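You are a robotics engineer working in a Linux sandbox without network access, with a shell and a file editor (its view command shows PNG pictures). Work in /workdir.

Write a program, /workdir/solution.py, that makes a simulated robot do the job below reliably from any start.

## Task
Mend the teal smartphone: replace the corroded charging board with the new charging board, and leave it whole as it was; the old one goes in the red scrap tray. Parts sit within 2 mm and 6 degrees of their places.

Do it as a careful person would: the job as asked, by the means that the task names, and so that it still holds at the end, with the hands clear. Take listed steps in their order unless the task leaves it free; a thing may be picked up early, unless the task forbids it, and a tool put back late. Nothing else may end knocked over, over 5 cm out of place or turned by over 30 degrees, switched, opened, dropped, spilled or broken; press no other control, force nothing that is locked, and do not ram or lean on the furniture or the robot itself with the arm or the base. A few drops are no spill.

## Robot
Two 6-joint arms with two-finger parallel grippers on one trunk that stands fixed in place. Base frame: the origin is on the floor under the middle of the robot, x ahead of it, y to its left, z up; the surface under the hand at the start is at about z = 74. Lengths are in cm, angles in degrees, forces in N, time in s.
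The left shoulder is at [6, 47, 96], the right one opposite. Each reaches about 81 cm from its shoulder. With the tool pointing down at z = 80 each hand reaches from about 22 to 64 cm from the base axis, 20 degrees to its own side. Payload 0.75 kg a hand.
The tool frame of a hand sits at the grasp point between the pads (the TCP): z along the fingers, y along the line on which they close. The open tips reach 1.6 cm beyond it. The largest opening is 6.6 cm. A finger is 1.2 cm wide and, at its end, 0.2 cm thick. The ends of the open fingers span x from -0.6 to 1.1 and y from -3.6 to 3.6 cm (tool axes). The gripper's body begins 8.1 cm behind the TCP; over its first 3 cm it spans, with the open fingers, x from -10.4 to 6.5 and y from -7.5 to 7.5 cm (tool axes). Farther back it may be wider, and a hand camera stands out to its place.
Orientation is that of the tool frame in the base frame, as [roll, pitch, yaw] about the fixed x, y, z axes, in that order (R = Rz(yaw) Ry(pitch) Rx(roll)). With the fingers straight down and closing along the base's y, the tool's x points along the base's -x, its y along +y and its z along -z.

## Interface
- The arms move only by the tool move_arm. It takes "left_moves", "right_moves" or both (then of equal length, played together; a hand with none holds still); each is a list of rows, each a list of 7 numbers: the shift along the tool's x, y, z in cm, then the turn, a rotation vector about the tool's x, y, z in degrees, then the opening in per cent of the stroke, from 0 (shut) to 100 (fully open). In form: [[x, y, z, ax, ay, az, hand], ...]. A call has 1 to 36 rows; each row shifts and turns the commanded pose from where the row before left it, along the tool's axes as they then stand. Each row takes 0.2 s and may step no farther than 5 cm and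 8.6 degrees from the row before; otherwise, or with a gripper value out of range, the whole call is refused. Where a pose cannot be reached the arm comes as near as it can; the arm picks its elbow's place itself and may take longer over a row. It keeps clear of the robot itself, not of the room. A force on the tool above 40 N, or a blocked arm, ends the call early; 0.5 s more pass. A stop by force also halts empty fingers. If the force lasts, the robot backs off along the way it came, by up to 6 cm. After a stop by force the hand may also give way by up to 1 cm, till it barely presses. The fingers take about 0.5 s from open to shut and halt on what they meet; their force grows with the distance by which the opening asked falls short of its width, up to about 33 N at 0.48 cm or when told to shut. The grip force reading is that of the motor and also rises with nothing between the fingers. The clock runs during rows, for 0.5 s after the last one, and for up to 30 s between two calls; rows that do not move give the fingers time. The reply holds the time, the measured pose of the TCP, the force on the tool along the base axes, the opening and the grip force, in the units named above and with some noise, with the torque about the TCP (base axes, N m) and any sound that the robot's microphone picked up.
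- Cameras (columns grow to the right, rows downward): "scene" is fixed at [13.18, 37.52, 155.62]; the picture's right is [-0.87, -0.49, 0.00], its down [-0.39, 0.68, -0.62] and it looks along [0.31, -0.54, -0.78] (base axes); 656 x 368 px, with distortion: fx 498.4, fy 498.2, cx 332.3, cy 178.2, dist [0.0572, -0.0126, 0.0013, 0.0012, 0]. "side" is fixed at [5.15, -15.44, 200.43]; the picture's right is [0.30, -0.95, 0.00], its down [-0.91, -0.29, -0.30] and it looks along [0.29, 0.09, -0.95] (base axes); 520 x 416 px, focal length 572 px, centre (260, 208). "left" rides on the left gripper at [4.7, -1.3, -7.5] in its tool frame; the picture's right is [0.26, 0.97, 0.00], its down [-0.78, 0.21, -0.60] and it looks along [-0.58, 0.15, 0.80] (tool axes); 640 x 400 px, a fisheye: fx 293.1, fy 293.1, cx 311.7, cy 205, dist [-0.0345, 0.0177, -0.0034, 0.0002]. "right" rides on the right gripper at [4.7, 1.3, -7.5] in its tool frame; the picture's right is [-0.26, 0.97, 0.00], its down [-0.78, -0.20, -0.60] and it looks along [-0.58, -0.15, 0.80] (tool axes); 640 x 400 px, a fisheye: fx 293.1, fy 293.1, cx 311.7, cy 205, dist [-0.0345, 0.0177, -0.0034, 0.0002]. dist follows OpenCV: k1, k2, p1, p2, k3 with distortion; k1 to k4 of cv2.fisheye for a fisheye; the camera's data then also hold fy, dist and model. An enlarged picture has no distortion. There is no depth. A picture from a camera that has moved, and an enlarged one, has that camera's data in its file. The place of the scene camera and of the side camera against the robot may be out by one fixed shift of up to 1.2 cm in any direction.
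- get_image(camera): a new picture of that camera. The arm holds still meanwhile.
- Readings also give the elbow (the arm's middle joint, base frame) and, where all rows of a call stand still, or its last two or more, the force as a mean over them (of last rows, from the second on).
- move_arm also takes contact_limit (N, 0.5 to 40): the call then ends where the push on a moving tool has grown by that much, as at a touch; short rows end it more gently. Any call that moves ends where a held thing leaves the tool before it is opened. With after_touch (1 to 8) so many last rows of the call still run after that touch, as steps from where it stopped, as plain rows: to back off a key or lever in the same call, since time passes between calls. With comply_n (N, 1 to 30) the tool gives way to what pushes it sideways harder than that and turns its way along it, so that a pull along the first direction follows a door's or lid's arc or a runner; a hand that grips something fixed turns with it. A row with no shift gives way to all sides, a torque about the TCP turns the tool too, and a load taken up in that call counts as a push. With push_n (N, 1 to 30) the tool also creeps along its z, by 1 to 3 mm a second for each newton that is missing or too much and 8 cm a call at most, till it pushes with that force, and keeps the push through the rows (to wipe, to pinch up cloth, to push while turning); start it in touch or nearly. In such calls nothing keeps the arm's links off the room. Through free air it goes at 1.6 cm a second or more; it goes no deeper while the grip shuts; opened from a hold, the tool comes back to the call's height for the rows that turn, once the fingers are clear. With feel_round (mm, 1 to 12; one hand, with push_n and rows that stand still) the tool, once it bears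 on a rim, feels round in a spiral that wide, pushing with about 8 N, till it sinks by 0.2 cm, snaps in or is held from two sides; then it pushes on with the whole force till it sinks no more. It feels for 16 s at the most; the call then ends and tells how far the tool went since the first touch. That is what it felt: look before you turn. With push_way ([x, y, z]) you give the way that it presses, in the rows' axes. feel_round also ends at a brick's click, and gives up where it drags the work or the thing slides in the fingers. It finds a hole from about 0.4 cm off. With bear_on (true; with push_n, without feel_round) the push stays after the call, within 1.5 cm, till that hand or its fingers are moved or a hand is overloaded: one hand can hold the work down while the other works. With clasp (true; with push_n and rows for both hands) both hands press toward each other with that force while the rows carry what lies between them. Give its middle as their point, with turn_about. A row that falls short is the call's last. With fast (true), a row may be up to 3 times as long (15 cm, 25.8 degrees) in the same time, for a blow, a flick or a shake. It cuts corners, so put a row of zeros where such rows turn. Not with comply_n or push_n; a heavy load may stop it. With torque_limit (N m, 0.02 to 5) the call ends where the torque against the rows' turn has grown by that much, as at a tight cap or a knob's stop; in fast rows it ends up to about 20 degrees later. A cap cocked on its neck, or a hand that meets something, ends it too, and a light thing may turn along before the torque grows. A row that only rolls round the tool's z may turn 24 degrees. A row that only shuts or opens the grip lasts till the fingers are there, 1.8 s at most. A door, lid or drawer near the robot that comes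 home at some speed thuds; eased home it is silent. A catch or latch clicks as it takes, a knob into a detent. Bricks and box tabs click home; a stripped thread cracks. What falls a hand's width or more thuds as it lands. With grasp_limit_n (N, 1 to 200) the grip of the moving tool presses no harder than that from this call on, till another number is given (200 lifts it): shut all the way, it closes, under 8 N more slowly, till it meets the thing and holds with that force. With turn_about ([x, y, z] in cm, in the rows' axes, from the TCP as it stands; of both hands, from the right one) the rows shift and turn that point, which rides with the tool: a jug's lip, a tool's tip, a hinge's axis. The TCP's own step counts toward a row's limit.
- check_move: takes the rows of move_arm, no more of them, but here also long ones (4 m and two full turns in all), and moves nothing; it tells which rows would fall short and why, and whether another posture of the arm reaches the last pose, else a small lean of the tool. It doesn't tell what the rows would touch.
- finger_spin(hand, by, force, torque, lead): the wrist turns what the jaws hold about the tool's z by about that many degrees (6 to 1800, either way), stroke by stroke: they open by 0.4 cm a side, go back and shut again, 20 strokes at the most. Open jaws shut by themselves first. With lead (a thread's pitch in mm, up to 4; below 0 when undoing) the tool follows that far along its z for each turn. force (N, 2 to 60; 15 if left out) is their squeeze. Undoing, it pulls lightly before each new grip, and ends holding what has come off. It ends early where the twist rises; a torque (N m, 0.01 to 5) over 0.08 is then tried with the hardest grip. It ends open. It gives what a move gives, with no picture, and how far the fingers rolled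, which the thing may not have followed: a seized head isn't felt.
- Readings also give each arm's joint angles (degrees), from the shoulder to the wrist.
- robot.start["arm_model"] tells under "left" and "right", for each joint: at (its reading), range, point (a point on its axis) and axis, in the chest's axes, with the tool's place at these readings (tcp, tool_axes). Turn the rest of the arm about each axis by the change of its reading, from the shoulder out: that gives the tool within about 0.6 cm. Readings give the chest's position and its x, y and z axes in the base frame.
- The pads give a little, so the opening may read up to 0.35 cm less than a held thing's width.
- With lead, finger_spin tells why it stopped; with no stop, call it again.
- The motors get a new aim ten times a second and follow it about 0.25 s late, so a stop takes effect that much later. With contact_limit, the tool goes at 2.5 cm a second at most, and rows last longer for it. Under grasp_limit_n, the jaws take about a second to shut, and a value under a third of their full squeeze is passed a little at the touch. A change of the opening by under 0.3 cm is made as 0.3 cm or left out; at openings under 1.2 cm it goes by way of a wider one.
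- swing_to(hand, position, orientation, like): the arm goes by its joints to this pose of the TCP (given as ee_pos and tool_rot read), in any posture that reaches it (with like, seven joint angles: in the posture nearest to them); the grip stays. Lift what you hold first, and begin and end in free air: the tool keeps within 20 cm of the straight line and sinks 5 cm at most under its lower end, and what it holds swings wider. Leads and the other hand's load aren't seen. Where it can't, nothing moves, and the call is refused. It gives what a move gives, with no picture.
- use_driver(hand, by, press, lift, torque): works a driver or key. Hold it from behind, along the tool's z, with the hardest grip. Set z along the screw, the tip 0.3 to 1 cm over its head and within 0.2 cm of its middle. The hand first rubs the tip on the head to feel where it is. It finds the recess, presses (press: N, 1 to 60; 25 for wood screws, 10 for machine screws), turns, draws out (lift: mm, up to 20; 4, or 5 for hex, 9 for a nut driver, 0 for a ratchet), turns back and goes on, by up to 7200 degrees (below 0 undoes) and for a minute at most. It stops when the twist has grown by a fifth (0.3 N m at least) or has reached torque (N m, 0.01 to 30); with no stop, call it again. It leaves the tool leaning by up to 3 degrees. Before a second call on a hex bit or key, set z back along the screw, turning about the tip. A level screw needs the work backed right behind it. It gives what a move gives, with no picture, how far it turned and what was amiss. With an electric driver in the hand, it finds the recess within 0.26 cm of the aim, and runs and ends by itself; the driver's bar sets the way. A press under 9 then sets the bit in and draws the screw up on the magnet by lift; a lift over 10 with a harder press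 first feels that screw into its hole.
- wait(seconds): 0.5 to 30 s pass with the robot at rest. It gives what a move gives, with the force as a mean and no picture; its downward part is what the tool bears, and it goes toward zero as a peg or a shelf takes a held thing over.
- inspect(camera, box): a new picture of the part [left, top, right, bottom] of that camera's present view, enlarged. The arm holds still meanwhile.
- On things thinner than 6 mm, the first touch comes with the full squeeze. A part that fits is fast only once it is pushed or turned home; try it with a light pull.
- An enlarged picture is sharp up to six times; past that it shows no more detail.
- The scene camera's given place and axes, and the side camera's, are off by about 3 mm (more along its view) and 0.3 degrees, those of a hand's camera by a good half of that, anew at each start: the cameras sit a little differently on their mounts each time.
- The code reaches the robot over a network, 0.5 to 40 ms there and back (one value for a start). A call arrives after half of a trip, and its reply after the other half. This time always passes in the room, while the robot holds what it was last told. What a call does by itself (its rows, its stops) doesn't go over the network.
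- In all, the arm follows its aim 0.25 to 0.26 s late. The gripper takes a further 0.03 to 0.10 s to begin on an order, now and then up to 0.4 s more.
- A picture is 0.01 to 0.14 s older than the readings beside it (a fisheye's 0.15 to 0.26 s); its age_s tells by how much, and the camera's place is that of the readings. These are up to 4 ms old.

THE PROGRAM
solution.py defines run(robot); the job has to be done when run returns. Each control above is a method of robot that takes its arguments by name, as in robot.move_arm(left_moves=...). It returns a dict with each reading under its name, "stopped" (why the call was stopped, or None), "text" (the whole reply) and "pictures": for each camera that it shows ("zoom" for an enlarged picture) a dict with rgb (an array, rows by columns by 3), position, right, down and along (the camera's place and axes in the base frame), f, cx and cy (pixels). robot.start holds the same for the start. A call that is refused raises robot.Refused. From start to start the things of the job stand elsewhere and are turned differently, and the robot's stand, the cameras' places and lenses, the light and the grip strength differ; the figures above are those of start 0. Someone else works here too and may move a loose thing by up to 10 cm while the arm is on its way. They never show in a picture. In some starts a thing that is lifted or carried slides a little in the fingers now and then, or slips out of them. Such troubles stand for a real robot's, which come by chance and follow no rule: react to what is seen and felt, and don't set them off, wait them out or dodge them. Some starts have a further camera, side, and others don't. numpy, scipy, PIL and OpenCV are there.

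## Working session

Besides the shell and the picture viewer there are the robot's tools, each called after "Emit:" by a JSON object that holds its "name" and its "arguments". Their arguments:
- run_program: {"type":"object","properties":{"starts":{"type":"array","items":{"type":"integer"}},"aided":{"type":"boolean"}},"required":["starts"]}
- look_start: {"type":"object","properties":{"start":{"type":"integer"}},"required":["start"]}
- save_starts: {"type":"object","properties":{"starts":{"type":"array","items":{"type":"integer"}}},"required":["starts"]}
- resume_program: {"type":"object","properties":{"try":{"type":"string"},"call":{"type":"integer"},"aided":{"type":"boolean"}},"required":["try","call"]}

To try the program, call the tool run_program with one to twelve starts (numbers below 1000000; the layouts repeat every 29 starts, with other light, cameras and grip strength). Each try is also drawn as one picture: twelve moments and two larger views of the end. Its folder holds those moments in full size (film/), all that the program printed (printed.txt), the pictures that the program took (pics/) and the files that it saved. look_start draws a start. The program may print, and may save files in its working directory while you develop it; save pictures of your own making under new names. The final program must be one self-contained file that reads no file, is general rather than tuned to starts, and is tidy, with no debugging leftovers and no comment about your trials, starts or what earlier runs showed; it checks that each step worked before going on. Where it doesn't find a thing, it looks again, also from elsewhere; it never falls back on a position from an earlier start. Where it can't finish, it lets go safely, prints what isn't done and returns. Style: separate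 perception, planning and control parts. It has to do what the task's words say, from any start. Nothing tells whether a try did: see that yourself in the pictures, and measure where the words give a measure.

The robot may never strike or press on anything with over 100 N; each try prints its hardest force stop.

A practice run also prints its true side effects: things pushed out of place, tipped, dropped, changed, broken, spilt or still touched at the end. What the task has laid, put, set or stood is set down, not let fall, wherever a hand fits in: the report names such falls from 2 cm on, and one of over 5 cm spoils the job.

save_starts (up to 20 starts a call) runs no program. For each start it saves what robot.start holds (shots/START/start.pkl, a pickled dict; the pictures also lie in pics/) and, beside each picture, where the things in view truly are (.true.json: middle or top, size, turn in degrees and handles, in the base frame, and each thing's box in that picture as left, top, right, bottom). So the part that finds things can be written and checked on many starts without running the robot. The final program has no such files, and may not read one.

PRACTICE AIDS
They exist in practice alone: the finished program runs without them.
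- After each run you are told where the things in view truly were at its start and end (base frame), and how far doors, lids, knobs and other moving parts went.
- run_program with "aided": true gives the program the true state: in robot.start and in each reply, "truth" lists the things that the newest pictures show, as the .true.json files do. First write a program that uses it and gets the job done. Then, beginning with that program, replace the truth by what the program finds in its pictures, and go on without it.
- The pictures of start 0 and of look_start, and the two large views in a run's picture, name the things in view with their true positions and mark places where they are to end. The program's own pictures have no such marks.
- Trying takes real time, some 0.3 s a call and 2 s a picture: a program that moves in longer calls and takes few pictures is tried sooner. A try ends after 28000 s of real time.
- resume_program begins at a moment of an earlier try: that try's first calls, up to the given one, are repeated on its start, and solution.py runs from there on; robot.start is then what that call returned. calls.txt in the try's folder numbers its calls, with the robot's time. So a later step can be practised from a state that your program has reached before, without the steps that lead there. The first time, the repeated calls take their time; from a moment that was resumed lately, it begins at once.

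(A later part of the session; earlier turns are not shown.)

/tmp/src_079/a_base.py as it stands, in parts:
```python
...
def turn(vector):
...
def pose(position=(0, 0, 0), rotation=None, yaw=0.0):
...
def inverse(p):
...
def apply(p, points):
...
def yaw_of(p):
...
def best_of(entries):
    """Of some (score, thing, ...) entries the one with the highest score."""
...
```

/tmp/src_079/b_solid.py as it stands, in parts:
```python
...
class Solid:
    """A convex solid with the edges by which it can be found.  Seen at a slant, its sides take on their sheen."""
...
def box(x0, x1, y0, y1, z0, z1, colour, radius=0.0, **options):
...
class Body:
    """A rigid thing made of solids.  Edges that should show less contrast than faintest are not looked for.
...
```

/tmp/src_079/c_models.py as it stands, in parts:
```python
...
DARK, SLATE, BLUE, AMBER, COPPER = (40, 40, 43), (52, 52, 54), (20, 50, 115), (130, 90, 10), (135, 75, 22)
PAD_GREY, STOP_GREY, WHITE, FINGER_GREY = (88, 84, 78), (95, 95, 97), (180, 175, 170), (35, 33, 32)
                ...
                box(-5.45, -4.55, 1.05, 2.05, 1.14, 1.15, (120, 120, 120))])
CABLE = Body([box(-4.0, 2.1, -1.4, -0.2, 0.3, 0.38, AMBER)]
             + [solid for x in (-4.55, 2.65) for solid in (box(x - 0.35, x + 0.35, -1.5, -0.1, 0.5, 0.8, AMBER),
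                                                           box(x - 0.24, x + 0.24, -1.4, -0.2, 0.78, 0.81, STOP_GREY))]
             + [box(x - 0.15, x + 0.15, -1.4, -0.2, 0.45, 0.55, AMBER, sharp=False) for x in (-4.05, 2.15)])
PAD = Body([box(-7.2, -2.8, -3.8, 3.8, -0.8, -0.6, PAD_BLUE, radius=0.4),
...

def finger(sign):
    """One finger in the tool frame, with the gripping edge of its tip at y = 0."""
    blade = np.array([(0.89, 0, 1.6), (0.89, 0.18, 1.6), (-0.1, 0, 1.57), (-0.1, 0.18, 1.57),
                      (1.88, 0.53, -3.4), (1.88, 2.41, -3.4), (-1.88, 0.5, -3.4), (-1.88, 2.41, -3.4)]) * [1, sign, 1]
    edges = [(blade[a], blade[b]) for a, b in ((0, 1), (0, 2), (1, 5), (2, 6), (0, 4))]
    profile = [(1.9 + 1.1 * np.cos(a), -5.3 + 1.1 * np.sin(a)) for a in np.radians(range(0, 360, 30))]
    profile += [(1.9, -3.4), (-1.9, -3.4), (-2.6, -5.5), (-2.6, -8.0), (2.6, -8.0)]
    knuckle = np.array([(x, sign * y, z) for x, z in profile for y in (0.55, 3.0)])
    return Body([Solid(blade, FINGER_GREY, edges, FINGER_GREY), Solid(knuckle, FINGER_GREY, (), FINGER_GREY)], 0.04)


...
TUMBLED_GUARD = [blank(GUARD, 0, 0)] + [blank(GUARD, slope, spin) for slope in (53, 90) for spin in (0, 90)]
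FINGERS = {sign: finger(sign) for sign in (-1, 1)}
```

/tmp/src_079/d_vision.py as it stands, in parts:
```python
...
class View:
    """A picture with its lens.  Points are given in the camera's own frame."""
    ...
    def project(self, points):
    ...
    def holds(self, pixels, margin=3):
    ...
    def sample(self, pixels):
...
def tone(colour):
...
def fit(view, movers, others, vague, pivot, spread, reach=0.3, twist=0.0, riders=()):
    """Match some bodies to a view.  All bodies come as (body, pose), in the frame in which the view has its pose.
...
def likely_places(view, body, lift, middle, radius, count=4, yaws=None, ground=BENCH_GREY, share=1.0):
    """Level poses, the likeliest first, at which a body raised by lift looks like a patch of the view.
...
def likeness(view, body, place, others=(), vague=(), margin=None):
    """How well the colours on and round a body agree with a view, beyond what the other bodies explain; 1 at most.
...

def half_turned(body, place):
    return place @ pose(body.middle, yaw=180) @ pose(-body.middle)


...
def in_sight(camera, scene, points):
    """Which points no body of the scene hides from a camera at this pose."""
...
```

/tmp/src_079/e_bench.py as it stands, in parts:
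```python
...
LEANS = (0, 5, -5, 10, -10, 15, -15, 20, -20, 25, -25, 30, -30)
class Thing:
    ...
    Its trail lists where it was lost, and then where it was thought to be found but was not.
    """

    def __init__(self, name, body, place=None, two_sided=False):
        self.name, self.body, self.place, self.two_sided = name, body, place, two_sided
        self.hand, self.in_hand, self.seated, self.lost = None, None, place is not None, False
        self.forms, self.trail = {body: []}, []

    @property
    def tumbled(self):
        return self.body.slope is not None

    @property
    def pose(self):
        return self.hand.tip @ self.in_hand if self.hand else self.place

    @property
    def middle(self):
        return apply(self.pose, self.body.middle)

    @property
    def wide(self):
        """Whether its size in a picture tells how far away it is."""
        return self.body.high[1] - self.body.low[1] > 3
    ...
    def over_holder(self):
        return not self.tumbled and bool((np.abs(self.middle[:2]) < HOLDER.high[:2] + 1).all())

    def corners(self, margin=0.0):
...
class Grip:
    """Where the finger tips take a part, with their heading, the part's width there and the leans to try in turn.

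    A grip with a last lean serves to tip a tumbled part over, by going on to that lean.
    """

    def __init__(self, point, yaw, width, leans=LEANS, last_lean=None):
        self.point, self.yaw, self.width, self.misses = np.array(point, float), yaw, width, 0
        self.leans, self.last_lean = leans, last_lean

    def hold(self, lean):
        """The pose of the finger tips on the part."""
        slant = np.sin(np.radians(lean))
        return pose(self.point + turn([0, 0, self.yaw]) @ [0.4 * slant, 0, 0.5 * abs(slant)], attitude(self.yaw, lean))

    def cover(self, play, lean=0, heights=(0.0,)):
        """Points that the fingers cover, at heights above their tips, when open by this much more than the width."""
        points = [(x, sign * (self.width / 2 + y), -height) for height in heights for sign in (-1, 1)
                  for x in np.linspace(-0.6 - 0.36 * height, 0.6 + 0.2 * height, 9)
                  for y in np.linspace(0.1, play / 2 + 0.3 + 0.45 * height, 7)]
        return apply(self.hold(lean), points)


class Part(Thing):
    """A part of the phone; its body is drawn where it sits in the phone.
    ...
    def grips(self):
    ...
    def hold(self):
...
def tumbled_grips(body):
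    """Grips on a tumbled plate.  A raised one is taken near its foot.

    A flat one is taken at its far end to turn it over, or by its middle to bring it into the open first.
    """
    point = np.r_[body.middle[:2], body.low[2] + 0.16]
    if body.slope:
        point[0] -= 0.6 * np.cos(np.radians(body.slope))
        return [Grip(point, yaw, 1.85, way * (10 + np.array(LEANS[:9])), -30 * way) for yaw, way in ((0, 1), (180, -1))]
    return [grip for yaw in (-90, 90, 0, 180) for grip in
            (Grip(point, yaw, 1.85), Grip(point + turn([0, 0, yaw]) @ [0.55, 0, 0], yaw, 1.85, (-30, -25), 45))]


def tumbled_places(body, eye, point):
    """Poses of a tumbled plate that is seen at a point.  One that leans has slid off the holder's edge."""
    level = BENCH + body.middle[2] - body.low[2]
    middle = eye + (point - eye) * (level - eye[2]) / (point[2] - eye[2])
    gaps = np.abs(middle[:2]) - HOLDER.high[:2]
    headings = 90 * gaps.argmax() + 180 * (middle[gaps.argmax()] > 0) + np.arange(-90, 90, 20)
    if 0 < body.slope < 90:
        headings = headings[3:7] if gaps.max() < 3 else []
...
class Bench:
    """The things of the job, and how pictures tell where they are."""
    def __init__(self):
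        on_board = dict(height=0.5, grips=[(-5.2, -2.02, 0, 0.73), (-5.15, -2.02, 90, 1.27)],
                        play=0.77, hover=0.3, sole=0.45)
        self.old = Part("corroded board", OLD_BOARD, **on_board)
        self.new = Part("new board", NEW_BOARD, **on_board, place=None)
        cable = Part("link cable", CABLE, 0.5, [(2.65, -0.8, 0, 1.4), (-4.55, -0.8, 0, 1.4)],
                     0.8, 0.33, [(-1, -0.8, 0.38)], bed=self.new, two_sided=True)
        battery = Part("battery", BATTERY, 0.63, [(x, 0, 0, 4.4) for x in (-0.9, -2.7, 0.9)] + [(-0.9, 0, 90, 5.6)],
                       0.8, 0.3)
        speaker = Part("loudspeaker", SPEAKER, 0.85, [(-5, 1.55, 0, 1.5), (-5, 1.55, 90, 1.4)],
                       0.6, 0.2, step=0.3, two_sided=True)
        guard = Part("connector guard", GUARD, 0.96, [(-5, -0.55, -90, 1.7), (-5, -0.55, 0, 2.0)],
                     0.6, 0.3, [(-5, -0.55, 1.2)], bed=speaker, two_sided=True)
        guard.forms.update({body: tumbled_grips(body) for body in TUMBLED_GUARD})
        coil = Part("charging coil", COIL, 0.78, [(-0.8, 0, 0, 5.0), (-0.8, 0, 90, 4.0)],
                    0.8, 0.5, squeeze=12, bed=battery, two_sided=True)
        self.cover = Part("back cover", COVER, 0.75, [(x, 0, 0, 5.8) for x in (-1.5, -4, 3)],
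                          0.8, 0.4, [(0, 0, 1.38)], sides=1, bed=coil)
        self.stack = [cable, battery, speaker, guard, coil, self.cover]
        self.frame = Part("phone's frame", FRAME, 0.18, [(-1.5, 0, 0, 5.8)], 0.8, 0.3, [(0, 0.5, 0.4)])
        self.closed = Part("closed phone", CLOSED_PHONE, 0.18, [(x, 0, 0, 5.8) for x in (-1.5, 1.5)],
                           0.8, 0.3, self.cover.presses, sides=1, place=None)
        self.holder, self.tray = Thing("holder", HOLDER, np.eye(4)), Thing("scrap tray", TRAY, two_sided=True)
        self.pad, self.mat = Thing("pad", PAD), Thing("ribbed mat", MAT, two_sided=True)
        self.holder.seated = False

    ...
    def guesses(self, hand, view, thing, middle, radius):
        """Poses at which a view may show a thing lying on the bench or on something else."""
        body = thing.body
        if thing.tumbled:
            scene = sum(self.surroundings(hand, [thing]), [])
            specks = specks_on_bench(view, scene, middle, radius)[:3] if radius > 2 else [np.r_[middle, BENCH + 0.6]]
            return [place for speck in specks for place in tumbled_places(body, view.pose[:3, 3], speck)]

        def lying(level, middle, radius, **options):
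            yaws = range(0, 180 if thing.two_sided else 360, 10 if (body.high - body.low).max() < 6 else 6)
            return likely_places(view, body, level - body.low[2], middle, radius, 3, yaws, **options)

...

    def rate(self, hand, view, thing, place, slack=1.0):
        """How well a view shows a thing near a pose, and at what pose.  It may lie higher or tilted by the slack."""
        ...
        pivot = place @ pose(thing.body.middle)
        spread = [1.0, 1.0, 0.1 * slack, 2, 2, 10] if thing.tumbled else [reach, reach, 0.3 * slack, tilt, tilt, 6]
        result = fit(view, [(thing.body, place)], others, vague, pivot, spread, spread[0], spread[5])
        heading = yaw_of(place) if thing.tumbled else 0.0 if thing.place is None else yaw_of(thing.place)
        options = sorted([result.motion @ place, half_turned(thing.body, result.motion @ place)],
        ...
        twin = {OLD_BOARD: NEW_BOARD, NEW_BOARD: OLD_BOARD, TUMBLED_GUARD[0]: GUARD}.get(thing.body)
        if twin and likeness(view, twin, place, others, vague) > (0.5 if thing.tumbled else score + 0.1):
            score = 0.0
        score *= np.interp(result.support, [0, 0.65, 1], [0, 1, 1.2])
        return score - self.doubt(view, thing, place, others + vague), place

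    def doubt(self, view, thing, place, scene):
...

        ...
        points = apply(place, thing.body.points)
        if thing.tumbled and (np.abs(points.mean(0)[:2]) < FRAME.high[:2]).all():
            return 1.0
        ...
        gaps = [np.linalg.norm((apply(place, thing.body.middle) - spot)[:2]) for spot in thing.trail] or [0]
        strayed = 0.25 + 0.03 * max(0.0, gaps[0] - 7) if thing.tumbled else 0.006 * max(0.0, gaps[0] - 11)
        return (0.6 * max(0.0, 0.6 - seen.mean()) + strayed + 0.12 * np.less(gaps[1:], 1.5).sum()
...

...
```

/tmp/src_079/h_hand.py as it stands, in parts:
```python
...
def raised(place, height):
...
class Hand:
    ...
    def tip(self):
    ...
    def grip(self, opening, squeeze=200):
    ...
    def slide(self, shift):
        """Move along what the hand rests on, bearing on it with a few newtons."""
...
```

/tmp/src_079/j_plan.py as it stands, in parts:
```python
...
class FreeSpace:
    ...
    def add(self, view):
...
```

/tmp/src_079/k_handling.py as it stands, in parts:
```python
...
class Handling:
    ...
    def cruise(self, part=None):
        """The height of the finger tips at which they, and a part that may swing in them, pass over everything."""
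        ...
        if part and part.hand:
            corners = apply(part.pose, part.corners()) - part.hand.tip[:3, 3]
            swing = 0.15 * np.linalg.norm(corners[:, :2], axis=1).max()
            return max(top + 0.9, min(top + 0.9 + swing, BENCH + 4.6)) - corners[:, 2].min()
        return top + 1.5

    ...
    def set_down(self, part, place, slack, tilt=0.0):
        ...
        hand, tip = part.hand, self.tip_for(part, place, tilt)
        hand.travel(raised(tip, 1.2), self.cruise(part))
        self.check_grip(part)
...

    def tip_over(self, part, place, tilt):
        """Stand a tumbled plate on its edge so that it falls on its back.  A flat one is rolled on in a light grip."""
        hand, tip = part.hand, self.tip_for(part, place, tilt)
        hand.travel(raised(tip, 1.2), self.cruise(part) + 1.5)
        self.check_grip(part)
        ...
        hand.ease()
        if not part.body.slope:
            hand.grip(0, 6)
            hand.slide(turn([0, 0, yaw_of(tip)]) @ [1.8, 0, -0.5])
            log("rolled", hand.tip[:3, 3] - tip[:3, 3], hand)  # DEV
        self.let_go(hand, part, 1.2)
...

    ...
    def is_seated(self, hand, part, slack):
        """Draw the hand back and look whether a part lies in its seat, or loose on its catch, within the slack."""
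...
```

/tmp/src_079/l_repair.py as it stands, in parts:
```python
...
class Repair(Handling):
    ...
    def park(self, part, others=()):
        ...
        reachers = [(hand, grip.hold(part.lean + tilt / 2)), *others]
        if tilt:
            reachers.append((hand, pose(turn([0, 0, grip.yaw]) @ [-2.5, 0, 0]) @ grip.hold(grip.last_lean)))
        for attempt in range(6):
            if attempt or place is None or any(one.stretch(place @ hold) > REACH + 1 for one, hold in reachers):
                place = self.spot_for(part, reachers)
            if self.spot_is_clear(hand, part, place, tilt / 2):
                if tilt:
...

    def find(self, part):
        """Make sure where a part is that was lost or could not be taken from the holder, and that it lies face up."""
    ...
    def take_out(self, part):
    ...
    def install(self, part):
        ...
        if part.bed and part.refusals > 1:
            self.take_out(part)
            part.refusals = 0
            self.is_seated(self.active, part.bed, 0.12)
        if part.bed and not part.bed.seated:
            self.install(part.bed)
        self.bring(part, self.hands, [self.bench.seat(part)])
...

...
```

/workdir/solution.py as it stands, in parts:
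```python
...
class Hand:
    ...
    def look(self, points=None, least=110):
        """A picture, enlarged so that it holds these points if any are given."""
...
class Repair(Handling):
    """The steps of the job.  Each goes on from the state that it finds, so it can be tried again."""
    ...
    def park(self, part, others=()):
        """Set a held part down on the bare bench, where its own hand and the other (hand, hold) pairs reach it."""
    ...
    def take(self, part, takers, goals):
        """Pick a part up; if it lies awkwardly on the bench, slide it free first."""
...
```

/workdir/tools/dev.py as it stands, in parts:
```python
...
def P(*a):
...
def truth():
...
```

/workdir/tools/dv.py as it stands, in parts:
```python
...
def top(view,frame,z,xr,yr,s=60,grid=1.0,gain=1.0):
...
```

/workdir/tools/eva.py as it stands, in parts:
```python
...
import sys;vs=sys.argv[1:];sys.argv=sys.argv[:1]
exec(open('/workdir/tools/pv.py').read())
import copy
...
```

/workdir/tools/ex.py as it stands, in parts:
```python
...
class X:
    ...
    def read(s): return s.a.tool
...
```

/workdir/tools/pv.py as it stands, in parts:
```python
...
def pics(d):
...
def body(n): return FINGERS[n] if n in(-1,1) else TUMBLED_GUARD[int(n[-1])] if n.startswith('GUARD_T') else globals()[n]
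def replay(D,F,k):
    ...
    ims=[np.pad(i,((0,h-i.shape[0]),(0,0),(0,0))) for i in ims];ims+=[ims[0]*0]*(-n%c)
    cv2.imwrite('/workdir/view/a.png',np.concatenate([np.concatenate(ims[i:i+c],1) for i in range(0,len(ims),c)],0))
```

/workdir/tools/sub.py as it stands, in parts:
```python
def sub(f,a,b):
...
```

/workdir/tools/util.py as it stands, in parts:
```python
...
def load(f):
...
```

```bash
cd /workdir && cat > /tmp/e.py <<'EOF'
exec(open('tools/sub.py').read())
sub('c_models.py','''def finger(sign):''','''def overturned(body):
    """A body of one colour's shape, laid on its face."""
    def mirror(points):
        return np.multiply(points, [1, 1, -1]) + [0, 0, 2 * body.middle[2]]

    return Body([Solid(mirror(solid.corners), solid.colour, [mirror(edge) for edge in solid.edges])
                 for solid in body.solids if (solid.colour == body.solids[0].colour).all()])


def finger(sign):''')
sub('c_models.py','''FINGERS = {''','''OVERTURNED_CABLE = overturned(CABLE)
FINGERS = {''')
EOF
python3 /tmp/e.py; cat > /tmp/ec.py <<'EOF'
import sys;sys.argv=sys.argv[:1]
exec(open('/workdir/tools/pv.py').read())
log=lambda *a:None
from multiprocessing import Pool
def both(v,place,ot,vg):
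    out=[]
    for b in (CABLE,OVERTURNED_CABLE):
        p=place
        for _ in range(2):
            r=fit(v,[(b,p)],ot,vg,p@pose(b.middle),[0.6,0.6,0.3,3,3,6],0.6,6);p=r.motion@p
        out+= [likeness(v,b,p,ot,vg)*np.interp(r.support,[0,0.65,1],[0,1,1.2]),likeness(v,b,p,ot,vg),r.support]
    return out
def job(d):
    try: D,F=pics(d)
    except Exception as e: return []
    res=[];seen=set()
    for k,f in enumerate(D['fits']):
        if [n for n,p in f['movers']]!=['CABLE'] or f['call'] in seen or f['call'] not in F: continue
        place=f['motion']@f['movers'][0][1];m=apply(place,CABLE.middle)
        if (np.abs(m[:2])<[9,5]).all() or m[2]>0.6 or f.get('support',1)<0.5: continue
        try: v,f,mv,ot,vg=replay(D,F,k)
        except Exception: continue
        if v.model or not v.holds(v.project(apply(inverse(v.pose)@place,CABLE.corners))).all(): continue
        seen.add(f['call']);res.append((d.split('/')[-1],f['call'],np.round(both(v,place,ot,vg),2)))
        if len(res)>=3: break
    return res
ds=sorted(glob.glob('/workdir/runs/053_start205[01]')+glob.glob('/workdir/runs/06[0-9]_start*'))
with Pool(8) as p:
    R=[r for rs in p.map(job,ds) for r in rs]
d=np.array([r[2][0]-r[2][3] for r in R]);print(len(R),np.percentile(d,[0,2,5,10,50,90]).round(2))
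for i in np.argsort(d)[:14]: print(R[i])
EOF
nproc; time python3 /tmp/ec.py
```

```text
2
3 [-0.11 -0.11 -0.11 -0.11 -0.11 -0.05]
('067_start2093', 381, array([0.64, 0.72, 0.58, 0.75, 0.68, 0.83]))
('067_start2093', 385, array([0.6 , 0.67, 0.58, 0.71, 0.65, 0.79]))
('067_start2093', 194, array([0.41, 0.4 , 0.7 , 0.44, 0.4 , 0.83]))
real	0m5.144s
user	0m7.415s
sys	0m1.022s
```

```bash
cd /workdir && cat > /tmp/ec2.py <<'EOF'
import sys;sys.argv=sys.argv[:1]
exec(open('/workdir/tools/pv.py').read())
import collections
c=collections.Counter()
for d in sorted(glob.glob('/workdir/runs/0[4-7]*_start*')):
    try: D,F=pics(d)
    except Exception as e: c['nopkl']+=1;continue
    if not F: c['nopics']+=1;continue
    t=open(d+'/out.txt').read()
    s=[l for l in t.split('\n') if 'search link cable' in l]
    if s: print(d[-14:],len(F),len(s),sorted({int(l.split()[0]) for l in s}))
print(c)
EOF
python3 /tmp/ec2.py; grep -n "fits" tools/dev.py | cut -c1-260
```

```text
/041_start2002 122 1 [292]
/041_start2011 146 1 [208]
/042_start2001 134 1 [366]
/042_start2021 122 1 [308]
/046_start2024 172 3 [243, 245, 250]
/046_start2025 154 1 [252]
/046_start2029 168 2 [233, 282]
/046_start2031 226 1 [255]
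/052_start2037 130 1 [358]
/053_start2047 203 3 [558, 563, 568]
/053_start2048 220 6 [532, 537, 574, 579, 584, 589]
/053_start2049 250 8 [553, 569, 577, 585, 593, 624, 638, 646]
/053_start2050 173 6 [424, 429, 431, 436, 441, 446]
/053_start2051 177 10 [432, 434, 439, 444, 446, 448, 453, 458, 463, 465]
/053_start2052 189 5 [515, 520, 525, 530, 553]
/053_start2053 360 1 [924]
/053_start2054 125 1 [438]
/054_start2061 130 3 [306, 311, 330]
/067_start2093 158 2 [194, 492]
Counter({'nopkl': 45, 'nopics': 2})
3:DEV={'n':0,'pic':0,'fits':[],'calls':[],'truth':{},'origin':None}
35:    DEV['fits'].append(dict(call=DEV['n'],pose=view.pose.copy(),movers=m,others=_names(others),vague=_names([*riders,*vague]),pivot=pivot.copy(),spread=spread,reach=reach,twist=twist,motion=r.motion,support=r.support,count=r.count))
36:    if reach<0.75 and reach!=0.1 and twist!=6 and r.support<(0.5 if m[0][0] in('HOLDER','FRAME') else 0.62) and DEV['n']>4: P(DEV['n'],f'    fit#{len(DEV["fits"])-1}',m[0][0],f'r{reach:.1f} {r.support:.2f}/{r.count}',d[:3],d[3:].round(1),f'{time.process_tim
```

```bash
cd /workdir && grep -n "^def from_above" -A22 src/d_vision.py; grep -n "^def tone\|^def unshaded\|^def in_sight" -A9 src/d_vision.py; cat > /tmp/ec3.py <<'EOF'
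import sys;sys.argv=sys.argv[:1]
exec(open('/workdir/tools/pv.py').read())
log=lambda *a:None
from multiprocessing import Pool
def job(d):
    try: D,F=pics(d)
    except Exception as e: return []
    t=open(d+'/out.txt').read();res=[]
    for call in sorted({int(l.split()[0]) for l in t.split('\n') if 'search link cable' in l}):
        best=(-1,None)
        for k,f in enumerate(D['fits']):
            if f['call']==call and [n for n,p in f['movers']]==['CABLE'] and call in F:
                try: v,f,mv,ot,vg=replay(D,F,k)
                except Exception: continue
                p=f['motion']@mv[0][1];s=likeness(v,CABLE,p,ot,vg)*np.interp(f['support'],[0,0.65,1],[0,1,1.2])
                if s>best[0]: best=(s,(d.split('/')[-1],call,F[call],f['pose'],p,f['others'],f['vague'],s))
        if best[0]>0.25: res.append(best[1])
    return res
ds=sorted(glob.glob('/workdir/runs/0[4-7]*_start*'))
ds=[d for d in ds if os.path.exists(d+'/out.txt') and 'search link cable' in open(d+'/out.txt').read()]
with Pool(2) as p: R=[r for rs in p.map(job,ds) for r in rs]
pickle.dump(R,open('/tmp/cab.pkl','wb'));print(len(R))
ims=[]
for i,(run,call,fn,ps,p,ot,vg,s) in enumerate(R):
    v=View(load(fn));v.pose=ps
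    im=top(v,inverse(ps)@p,0.8,(-5.9,4.0),(-2.2,0.6),s=44,grid=0,gain=1.3);cv2.putText(im,f'{i} {run[4:].replace("start","")} {s:.2f}',(3,14),0,0.5,(0,255,255),1);ims.append(im)
ims+=[ims[0]*0]*(-len(ims)%4)
cv2.imwrite('/workdir/view/a.png',np.concatenate([np.concatenate(ims[i:i+4],1) for i in range(0,len(ims),4)],0))
EOF
time python3 /tmp/ec3.py
```

```text
235:def from_above(view, height, middle, radius, cell):
236-    """The tones of a square on a level plane, as a view shows them, and where it shows them."""
237-    line = np.arange(-int(radius / cell), int(radius / cell) + 1) * cell
238-    grid = np.stack([*np.meshgrid(middle[0] + line, middle[1] + line), np.full((len(line),) * 2, height)], -1)
239-    points = apply(inverse(view.pose), grid)
240-    pixels = view.project(points)
241-    seen = view.holds(pixels) & (points[..., 2] > 0.4 * np.linalg.norm(points, axis=-1))
242-    return tone(view.sample(pixels)), seen
243-
244-
245-def likely_places(view, body, lift, middle, radius, count=4, yaws=None, ground=BENCH_GREY, share=1.0):
246-    """Level poses, the likeliest first, at which a body raised by lift looks like a patch of the view.
247-
248-    The patch takes in a rim in the ground's colour; with no ground given, only the marks on the body count.
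249-    """
250-    size = body.high[:2] - body.low[:2]
251-    cell = max(0.1, np.sqrt(size.prod()) / 28)
252-    rim, ground = (-1, BENCH_GREY) if ground is None else (3, ground)
253-    x, y = (np.arange(-n, n + 1) * cell for n in (size / 2 / cell + rim).astype(int))
254-    rays = np.stack([*np.meshgrid(x, y), np.full((len(y), len(x)), -500.0)], -1).reshape(-1, 3)
255-    rays /= np.linalg.norm(rays, axis=1, keepdims=True)
256-    colours = cast([(body, pose(-body.middle - [0, 0, 500]))], rays, ground)[1].reshape(len(y), len(x), 3)
257-    pattern = cv2.GaussianBlur(tone(colours).astype(np.float32), (0, 0), 0.8)
84:def tone(colour):
85-    return np.log(colour + 18.0)
86-
87-
88:def unshaded(tones, share):
89-    """Tones with only a share of their brightness left, so that shadows and glare count for less than colour."""
90-    return tones - (1 - share) * tones.mean(-1, keepdims=True)
91-
92-
93-class Edges:
94-    """The visible edge points of some bodies in one view, with the edge strength across each of them."""
95-
96-    STRIDE = 0.5
97-
--
376:def in_sight(camera, scene, points):
377-    """Which points no body of the scene hides from a camera at this pose."""
378-    rays = points - camera[:3, 3]
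379-    distance = np.linalg.norm(rays, axis=1)
380-    depth = cast([(body, pose(-camera[:3, 3]) @ place) for body, place in scene], rays / distance[:, None])[0]
381-    return depth > distance - 0.01
382-
383-
384-def meeting_point(sights):
385-    """The point nearest to some lines of sight, each given by a camera's position and a point seen from there."""
56
real	0m18.385s
user	0m32.758s
sys	0m0.743s
```

View /workdir/view/a.png

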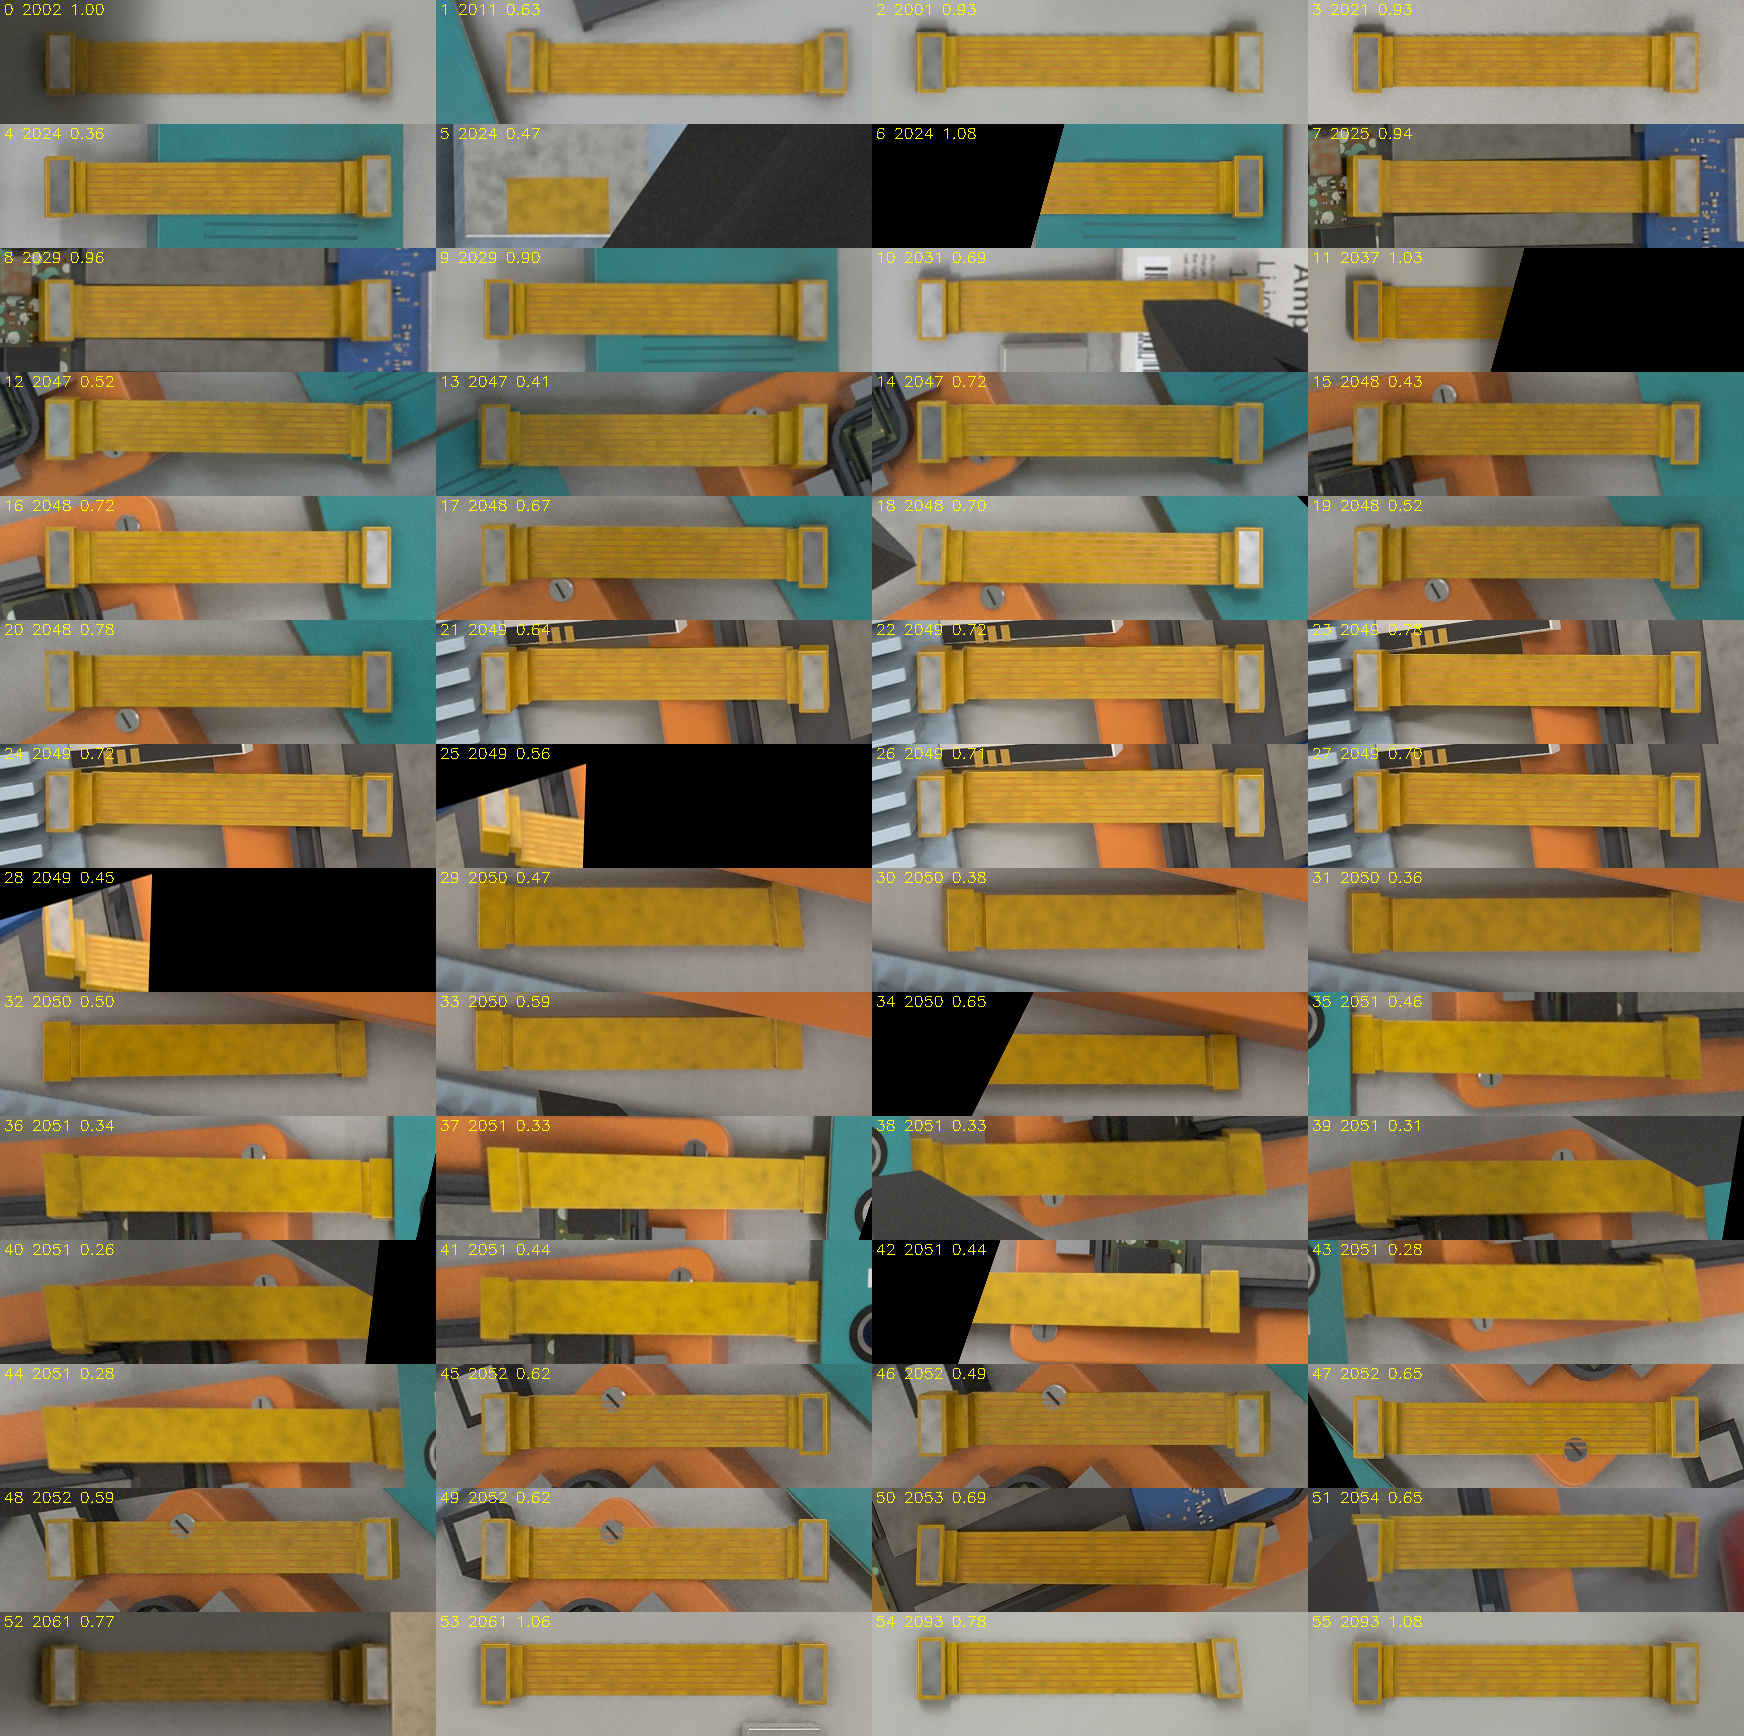

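```bash
cd /workdir && grep -n "tumbled\|\.slope" src/*.py | grep -v "^src/._*.py:.*DEV" | cut -c1-170; cat > /tmp/e.py <<'EOF'
exec(open('tools/sub.py').read())
sub('c_models.py','''    """A body of one colour's shape, laid on its face."""''','''    """A body laid on its face, without the marks that are then under it."""''')
sub('d_vision.py','''def half_turned(body, place):''','''def ends_are_plain(view, place, scene):
    """Whether a view shows a plug of the link cable, and none with the grey plate that is on their upper side."""
    spots = apply(place, [(x + shift, -0.8, 0.6) for x in PLUGS for shift in np.linspace(-0.15, 0.15, 7)])
    pixels = view.project(apply(inverse(view.pose), spots))
    tones = tone(view.sample(pixels))[view.holds(pixels) & in_sight(view.pose, scene, raised(np.eye(4), 0.3)[:3, 3] + spots)]
    return len(tones) >= 7 and (tones[:, 1] - tones[:, 2]).min() > 0.5 * np.subtract(*tone(np.array(AMBER[1:])))


def half_turned(body, place):''')
sub('d_vision.py','''    tones = tone(view.sample(pixels))[view.holds(pixels) & in_sight(view.pose, scene, raised(np.eye(4), 0.3)[:3, 3] + spots)]
''','''    tones = tone(view.sample(pixels))[view.holds(pixels) & in_sight(view.pose, scene, spots + [0, 0, 0.4])]
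''')
sub('c_models.py','''CABLE = Body([box(-4.0, 2.1, -1.4, -0.2, 0.3, 0.38, AMBER)]
             + [solid for x in (-4.55, 2.65) for solid in (box(x - 0.35, x + 0.35, -1.5, -0.1, 0.5, 0.8, AMBER),
                                                           box(x - 0.24, x + 0.24, -1.4, -0.2, 0.78, 0.81, STOP_GREY))]
''','''PLUGS = (2.65, -4.55)
CABLE = Body([box(-4.0, 2.1, -1.4, -0.2, 0.3, 0.38, AMBER)]
             + [box(x - 0.35, x + 0.35, -1.5, -0.1, 0.5, 0.8, AMBER) for x in PLUGS]
             + [box(x - 0.24, x + 0.24, -1.4, -0.2, 0.78, 0.81, STOP_GREY) for x in PLUGS]
''')
sub('e_bench.py','''    @property
    def tumbled(self):
        return self.body.slope is not None
''','''    @property
    def tumbled(self):
        return self.body is not next(iter(self.forms))

    @property
    def blank(self):
        return self.body.slope is not None
''')
sub('e_bench.py','return not self.tumbled and bool(','return not self.blank and bool(')
sub('e_bench.py','''    A grip with a last lean serves to tip a tumbled part over, by going on to that lean.
    """

    def __init__(self, point, yaw, width, leans=LEANS, last_lean=None):
        self.point, self.yaw, self.width, self.misses = np.array(point, float), yaw, width, 0
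        self.leans, self.last_lean = leans, last_lean
''','''    A grip with a last lean serves to tip a tumbled part over: by going on to that lean, and then by rolling the part
    over its lower end, through points that lie so far back and down.
    """

    def __init__(self, point, yaw, width, leans=LEANS, last_lean=None, roll=()):
        self.point, self.yaw, self.width, self.misses = np.array(point, float), yaw, width, 0
        self.leans, self.last_lean, self.roll = leans, last_lean, roll
''')
sub('e_bench.py','''    return [grip for yaw in (-90, 90, 0, 180) for grip in
            (Grip(point, yaw, 1.85), Grip(point + turn([0, 0, yaw]) @ [0.55, 0, 0], yaw, 1.85, (-30, -25), 45))]
''','''    return [grip for yaw in (-90, 90, 0, 180) for grip in
            (Grip(point, yaw, 1.85),
             Grip(point + turn([0, 0, yaw]) @ [0.55, 0, 0], yaw, 1.85, (-30, -25), 45, [(1.8, 0.5)]))]


def overturned_grips():
    """Grips on the plugs of the link cable when it lies on its face: to turn it over, or to bring it into the open."""
    arc = [(4.0, 0.1), (6.2, 1.3), (8.0, 3.3), (8.9, 5.3)]
    return ([Grip((x, -0.8, 0.35), yaw, 1.4, (-30, -25), 45, arc) for x, yaw in zip(PLUGS, (0, 180))]
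            + [Grip((x, -0.8, 0.35), yaw, 1.4) for x in PLUGS for yaw in (0, 180)])
''')
sub('e_bench.py','''        cable = Part("link cable", CABLE, 0.5, [(2.65, -0.8, 0, 1.4), (-4.55, -0.8, 0, 1.4)],
                     0.8, 0.33, [(-1, -0.8, 0.38)], bed=self.new, two_sided=True)
''','''        cable = Part("link cable", CABLE, 0.5, [(x, -0.8, 0, 1.4) for x in PLUGS],
                     0.8, 0.33, [(-1, -0.8, 0.38)], bed=self.new, two_sided=True)
        cable.forms[OVERTURNED_CABLE] = overturned_grips()
''')
sub('e_bench.py','''        if thing.tumbled:
            scene = sum''','''        if thing.blank:
            scene = sum''')
sub('e_bench.py','2, 2, 10] if thing.tumbled else','2, 2, 10] if thing.blank else')
sub('e_bench.py','heading = yaw_of(place) if thing.tumbled else','heading = yaw_of(place) if thing.blank else')
sub('e_bench.py','''        if twin and likeness(view, twin, place, others, vague) > (0.5 if thing.tumbled else score + 0.1):
            score = 0.0
''','''        if twin and likeness(view, twin, place, others, vague) > (0.5 if thing.blank else score + 0.1):
            score = 0.0
        if thing.body is OVERTURNED_CABLE and not ends_are_plain(view, place, others + vague):
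            score = 0.0
''')
sub('e_bench.py','if thing.tumbled and (np.abs','if thing.blank and (np.abs')
sub('e_bench.py','gaps[0] - 7) if thing.tumbled else','gaps[0] - 7) if thing.blank else')
sub('k_handling.py','''            corners = apply(part.pose, part.corners()) - part.hand.tip[:3, 3]
''','''            corners = apply(part.pose, part.corners()) - part.hand.tip[:3, 3]
            if part.grip.last_lean:
                return top + 0.9 + np.linalg.norm(corners, axis=1).max()
''')
sub('k_handling.py','''        """Stand a tumbled plate on its edge so that it falls on its back.  A flat one is rolled on in a light grip."""''',
'''        """Stand a tumbled part on its end so that it falls on its back.  A flat one is rolled on in a light grip."""''')
sub('k_handling.py','self.cruise(part) + 1.5)','self.cruise(part))')
sub('k_handling.py','''        if not part.body.slope:
            hand.grip(0, 6)
            hand.slide(turn([0, 0, yaw_of(tip)]) @ [1.8, 0, -0.5])
''','''        if part.grip.roll:
            hand.grip(0, 6)
        start = pose(hand.tip[:3, 3], yaw=yaw_of(tip))
        for back, down in part.grip.roll:
            hand.slide(apply(start, [back, 0, -down]) - hand.tip[:3, 3])
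''')
sub('l_repair.py','''        if tilt:
            reachers.append((hand, pose(turn([0, 0, grip.yaw]) @ [-2.5, 0, 0]) @ grip.hold(grip.last_lean)))
''','''        if tilt:
            back = max([2.5, *(back for back, _ in grip.roll)])
            reachers.append((hand, pose(turn([0, 0, grip.yaw]) @ [-back, 0, 0]) @ grip.hold(grip.last_lean)))
        elif part.tumbled and part.grips[0].last_lean:
            reachers.append((hand, part.grips[0].hold(part.grips[0].leans[0])))
''')
sub('l_repair.py','''            self.take_out(part)
            part.refusals = 0
            self.is_seated(self.active, part.bed, 0.12)
''','''            self.take_out(part)
            part.refusals, part.lost = 0, len(part.forms) > 1
            self.find(part)
            self.is_seated(self.active, part.bed, 0.12)
''')
EOF
python3 /tmp/e.py; cat > /tmp/ec4.py <<'EOF'
import sys;sys.argv=sys.argv[:1]
exec(open('/workdir/tools/pv.py').read())
log=lambda *a:None
R=pickle.load(open('/tmp/cab.pkl','rb'))
from multiprocessing import Pool
def job(i):
    run,call,fn,ps,p,ot,vg,s=R[i]
    v=View(load(fn));v.pose=ps;L=lambda l:[(body(n),q) for n,q in l if n!='?'];ot,vg=L(ot),L(vg)
    b=Bench();b.surroundings=lambda *a:(ot,vg);c=b.stack[0];c.trail=[apply(p,CABLE.middle)];c.place=p;out=[]
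    for c.body in c.forms:
        g=[p]+likely_places(v,c.body,p[2,3],apply(p,CABLE.middle)[:2],1.5,2,range(0,180,6))
        sc,pl=best_of(b.rate(None,v,c,q) for q in g);out.append(round(sc,2))
    return i,out,bool(ends_are_plain(v,pl,ot+vg))
with Pool(2) as p:
    print(' | '.join(f'{i} {o[0]} {o[1]} {"P" if e else ""}' for i,o,e in p.map(job,range(len(R)))))
EOF
time python3 /tmp/ec4.py
```

```text
src/b_solid.py:57:    One with a slope is the bare outline of a plate that has tumbled: it lies on its face, leans, or stands on an edge.
src/b_solid.py:61:        self.solids, self.grey, self.faintest, self.slope = solids, grey, faintest, slope
src/d_vision.py:137:        match, self.slope = np.where(size < 0.35, np.abs([match, slope]), [match, slope])
src/d_vision.py:156:            around = np.stack([self.slope[rows, index + k] for k in (0, -1, 1)])
src/d_vision.py:158:        a, b, c = (self.slope[rows, index + k] for k in (-1, 0, 1))
src/d_vision.py:308:    if body.slope is not None:
src/e_bench.py:19:    def tumbled(self):
src/e_bench.py:20:        return self.body.slope is not None
src/e_bench.py:37:        return not self.tumbled and bool((np.abs(self.middle[:2]) < HOLDER.high[:2] + 1).all())
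src/e_bench.py:56:    A grip with a last lean serves to tip a tumbled part over, by going on to that lean.
src/e_bench.py:131:def tumbled_grips(body):
src/e_bench.py:132:    """Grips on a tumbled plate.  A raised one is taken near its foot.
src/e_bench.py:137:    if body.slope:
src/e_bench.py:138:        point[0] -= 0.6 * np.cos(np.radians(body.slope))
src/e_bench.py:144:def tumbled_places(body, eye, point):
src/e_bench.py:145:    """Poses of a tumbled plate that is seen at a point.  One that leans has slid off the holder's edge."""
src/e_bench.py:150:    if 0 < body.slope < 90:
src/e_bench.py:171:        guard.forms.update({body: tumbled_grips(body) for body in TUMBLED_GUARD})
src/e_bench.py:324:        if thing.tumbled:
src/e_bench.py:327:            return [place for speck in specks for place in tumbled_places(body, view.pose[:3, 3], speck)]
src/e_bench.py:356:        spread = [1.0, 1.0, 0.1 * slack, 2, 2, 10] if thing.tumbled else [reach, reach, 0.3 * slack, tilt, tilt, 6]
src/e_bench.py:358:        heading = yaw_of(place) if thing.tumbled else 0.0 if thing.place is None else yaw_of(thing.place)
src/e_bench.py:364:        if twin and likeness(view, twin, place, others, vague) > (0.5 if thing.tumbled else score + 0.1):
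src/e_bench.py:375:        if thing.tumbled and (np.abs(points.mean(0)[:2]) < FRAME.high[:2]).all():
src/e_bench.py:379:        strayed = 0.25 + 0.03 * max(0.0, gaps[0] - 7) if thing.tumbled else 0.006 * max(0.0, gaps[0] - 11)
src/j_plan.py:47:            suits = grip.last_lean if part.tumbled else grip is part.grips[0] and hand in takers
src/k_handling.py:90:                        rating > 0.2 and log("search", thing.name, score, spots[-1], thing.body.slope, rating, apply(found, thing.body.middle), yaw_o
src/k_handling.py:333:        """Stand a tumbled plate on its edge so that it falls on its back.  A flat one is rolled on in a light grip."""
src/k_handling.py:341:        if not part.body.slope:
src/l_repair.py:103:            if not part.tumbled:
0 1.0 -0.0  | 1 0.99 -0.0  | 2 0.95 -0.0  | 3 0.94 -0.0  | 4 0.33 -0.0  | 5 0.39 0.39 P | 6 0.71 -0.05  | 7 0.94 -0.0  | 8 0.96 -0.0  | 9 0.9 -0.0  | 10 0.65 -0.0  | 11 0.95 0.86 P | 12 0.41 -0.0  | 13 0.37 -0.0  | 14 0.71 -0.0  | 15 0.52 -0.0  | 16 0.55 -0.0  | 17 0.46 -0.0  | 18 0.64 -0.0  | 19 0.49 -0.0  | 20 0.71 -0.0  | 21 0.64 -0.0  | 22 0.67 -0.0  | 23 0.71 -0.0  | 24 0.65 -0.0  | 25 0.43 -0.19  | 26 0.67 -0.0  | 27 0.65 -0.0  | 28 0.29 -0.19  | 29 0.45 0.01 P | 30 0.41 -0.0  | 31 0.35 0.69 P | 32 0.48 -0.0  | 33 0.6 -0.0  | 34 0.52 0.75 P | 35 0.41 0.7 P | 36 0.41 0.71 P | 37 0.17 0.71 P | 38 0.31 0.63 P | 39 0.28 0.62 P | 40 0.3 0.65 P | 41 0.4 0.62 P | 42 0.34 0.67 P | 43 0.25 0.6 P | 44 0.24 0.61 P | 45 0.62 -0.0  | 46 0.47 -0.0  | 47 0.63 -0.0  | 48 0.57 -0.0  | 49 0.61 -0.0  | 50 0.79 -0.05  | 51 0.61 0.37 P | 52 0.81 -0.0  | 53 1.05 -0.0  | 54 0.68 -0.0  | 55 1.07 -0.0 
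real	0m24.797s
user	0m47.669s
sys	0m0.383s
```

```bash
cd /workdir && cat > /tmp/e.py <<'EOF'
exec(open('tools/sub.py').read())
sub('d_vision.py','''    """Whether a view shows a plug of the link cable, and none with the grey plate that is on their upper side."""
    spots = apply(place, [(x + shift, -0.8, 0.6) for x in PLUGS for shift in np.linspace(-0.15, 0.15, 7)])
    pixels = view.project(apply(inverse(view.pose), spots))
    tones = tone(view.sample(pixels))[view.holds(pixels) & in_sight(view.pose, scene, spots + [0, 0, 0.4])]
    return len(tones) >= 7 and (tones[:, 1] - tones[:, 2]).min() > 0.5 * np.subtract(*tone(np.array(AMBER[1:])))
''','''    """Whether a view shows both plugs of the link cable, and neither with the grey plate of its upper side."""
    spots = apply(place, [(x + shift, -0.8, 0.6) for x in PLUGS for shift in np.linspace(-0.15, 0.15, 7)])
    pixels = view.project(apply(inverse(view.pose), spots))
    _, green, blue = tone(view.sample(pixels)).T
    return (view.holds(pixels) & in_sight(view.pose, scene, spots + [0, 0, 0.4]) & (green - blue > 0.6)).all()
''')
EOF
python3 /tmp/e.py; sed -i 's/        g=\[p\].*/        pass/; s/        sc,pl=best_of.*/        sc,pl=b.close_up(None,v,c,p);out.append(round(sc,2))/' /tmp/ec4.py; time python3 /tmp/ec4.py
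```

```text
0 1.0 -0.0  | 1 1.0 -0.0  | 2 0.95 -0.0  | 3 0.94 -0.0  | 4 0.33 -0.0  | 5 0.39 -0.04  | 6 0.07 -0.11  | 7 0.94 -0.0  | 8 0.96 -0.0  | 9 0.79 -0.0  | 10 0.65 -0.0  | 11 0.95 -0.03  | 12 0.46 -0.0  | 13 0.37 -0.0  | 14 0.71 -0.0  | 15 0.52 -0.02  | 16 0.55 -0.02  | 17 0.46 -0.03  | 18 0.64 -0.02  | 19 0.49 -0.0  | 20 0.71 -0.02  | 21 0.64 -0.0  | 22 0.67 -0.0  | 23 0.71 -0.0  | 24 0.65 -0.0  | 25 0.43 -0.08  | 26 0.67 -0.0  | 27 0.67 -0.0  | 28 0.29 -0.06  | 29 0.45 0.44 P | 30 0.4 0.69 P | 31 0.41 0.71 P | 32 0.49 0.78 P | 33 0.6 0.96 P | 34 0.61 -0.0  | 35 0.43 0.7 P | 36 0.41 0.71 P | 37 0.42 0.72 P | 38 0.31 0.63 P | 39 0.28 0.62 P | 40 0.34 0.56 P | 41 0.43 0.62 P | 42 0.43 -0.0  | 43 0.25 0.6 P | 44 0.31 0.61 P | 45 0.62 -0.0  | 46 0.49 -0.0  | 47 0.64 -0.0  | 48 0.59 -0.0  | 49 0.62 -0.0  | 50 0.8 -0.0  | 51 0.61 -0.0  | 52 0.8 -0.0  | 53 1.06 -0.0  | 54 0.68 -0.0  | 55 1.08 -0.0 /workdir/src/d_vision.py:272: RuntimeWarning: divide by zero encountered in divide
  score = 2 * match / (spread + pattern.var((0, 1)).sum())
/workdir/src/d_vision.py:272: RuntimeWarning: divide by zero encountered in divide
  score = 2 * match / (spread + pattern.var((0, 1)).sum())

real	2m39.736s
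user	4m51.621s
sys	0m1.051s
```

```bash
cd /workdir && cat > /tmp/e.py <<'EOF'
exec(open('tools/sub.py').read())
sub('d_vision.py','(spread + pattern.var((0, 1)).sum())','(spread + pattern.var((0, 1)).sum() + 1e-6)')
sub('k_handling.py','''            log("rolled", hand.tip''','''            log("rolled", hand.tip''')
EOF
python3 /tmp/e.py; cat > tools/hook_over.py <<'EOF'
import copy
_done=[]
def take_out(self,part):
    cable=self.bench.stack[0]
    if part is cable and not _done:
        _out(self,part);_done.append(1)
        twin=copy.copy(CABLE);cable.forms[twin]=overturned_grips();cable.body=twin;P('--- flipping')
        try:
            while not cable.lost:
                self.take(part,[],[]);self.park(part)
        finally:
            del cable.forms[twin];cable.body=CABLE;cable.lost=True
        self.active.look();truth();P('--- flipped')
    _out(self,part)
    if part is cable: self.active.look();truth();P('--- after',cable.tumbled)
_out=Repair.take_out;Repair.take_out=take_out
EOF
grep -n "_names" tools/dev.py | head -3 | cut -c1-300; echo '{"hook":"hook_over.py","stop":7}' > dev.json; tools/mk.sh; python3 -c "import ast;ast.parse(open('solution.py').read())"
```

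```text
28:def _names(L):
34:    m=_names(movers);d=step_of(inverse(pivot)@r.motion@pivot)
35:    DEV['fits'].append(dict(call=DEV['n'],pose=view.pose.copy(),movers=m,others=_names(others),vague=_names([*riders,*vague]),pivot=pivot.copy(),spread=spread,reach=reach,twist=twist,motion=r.motion,support=r.support,count=r.count))
```

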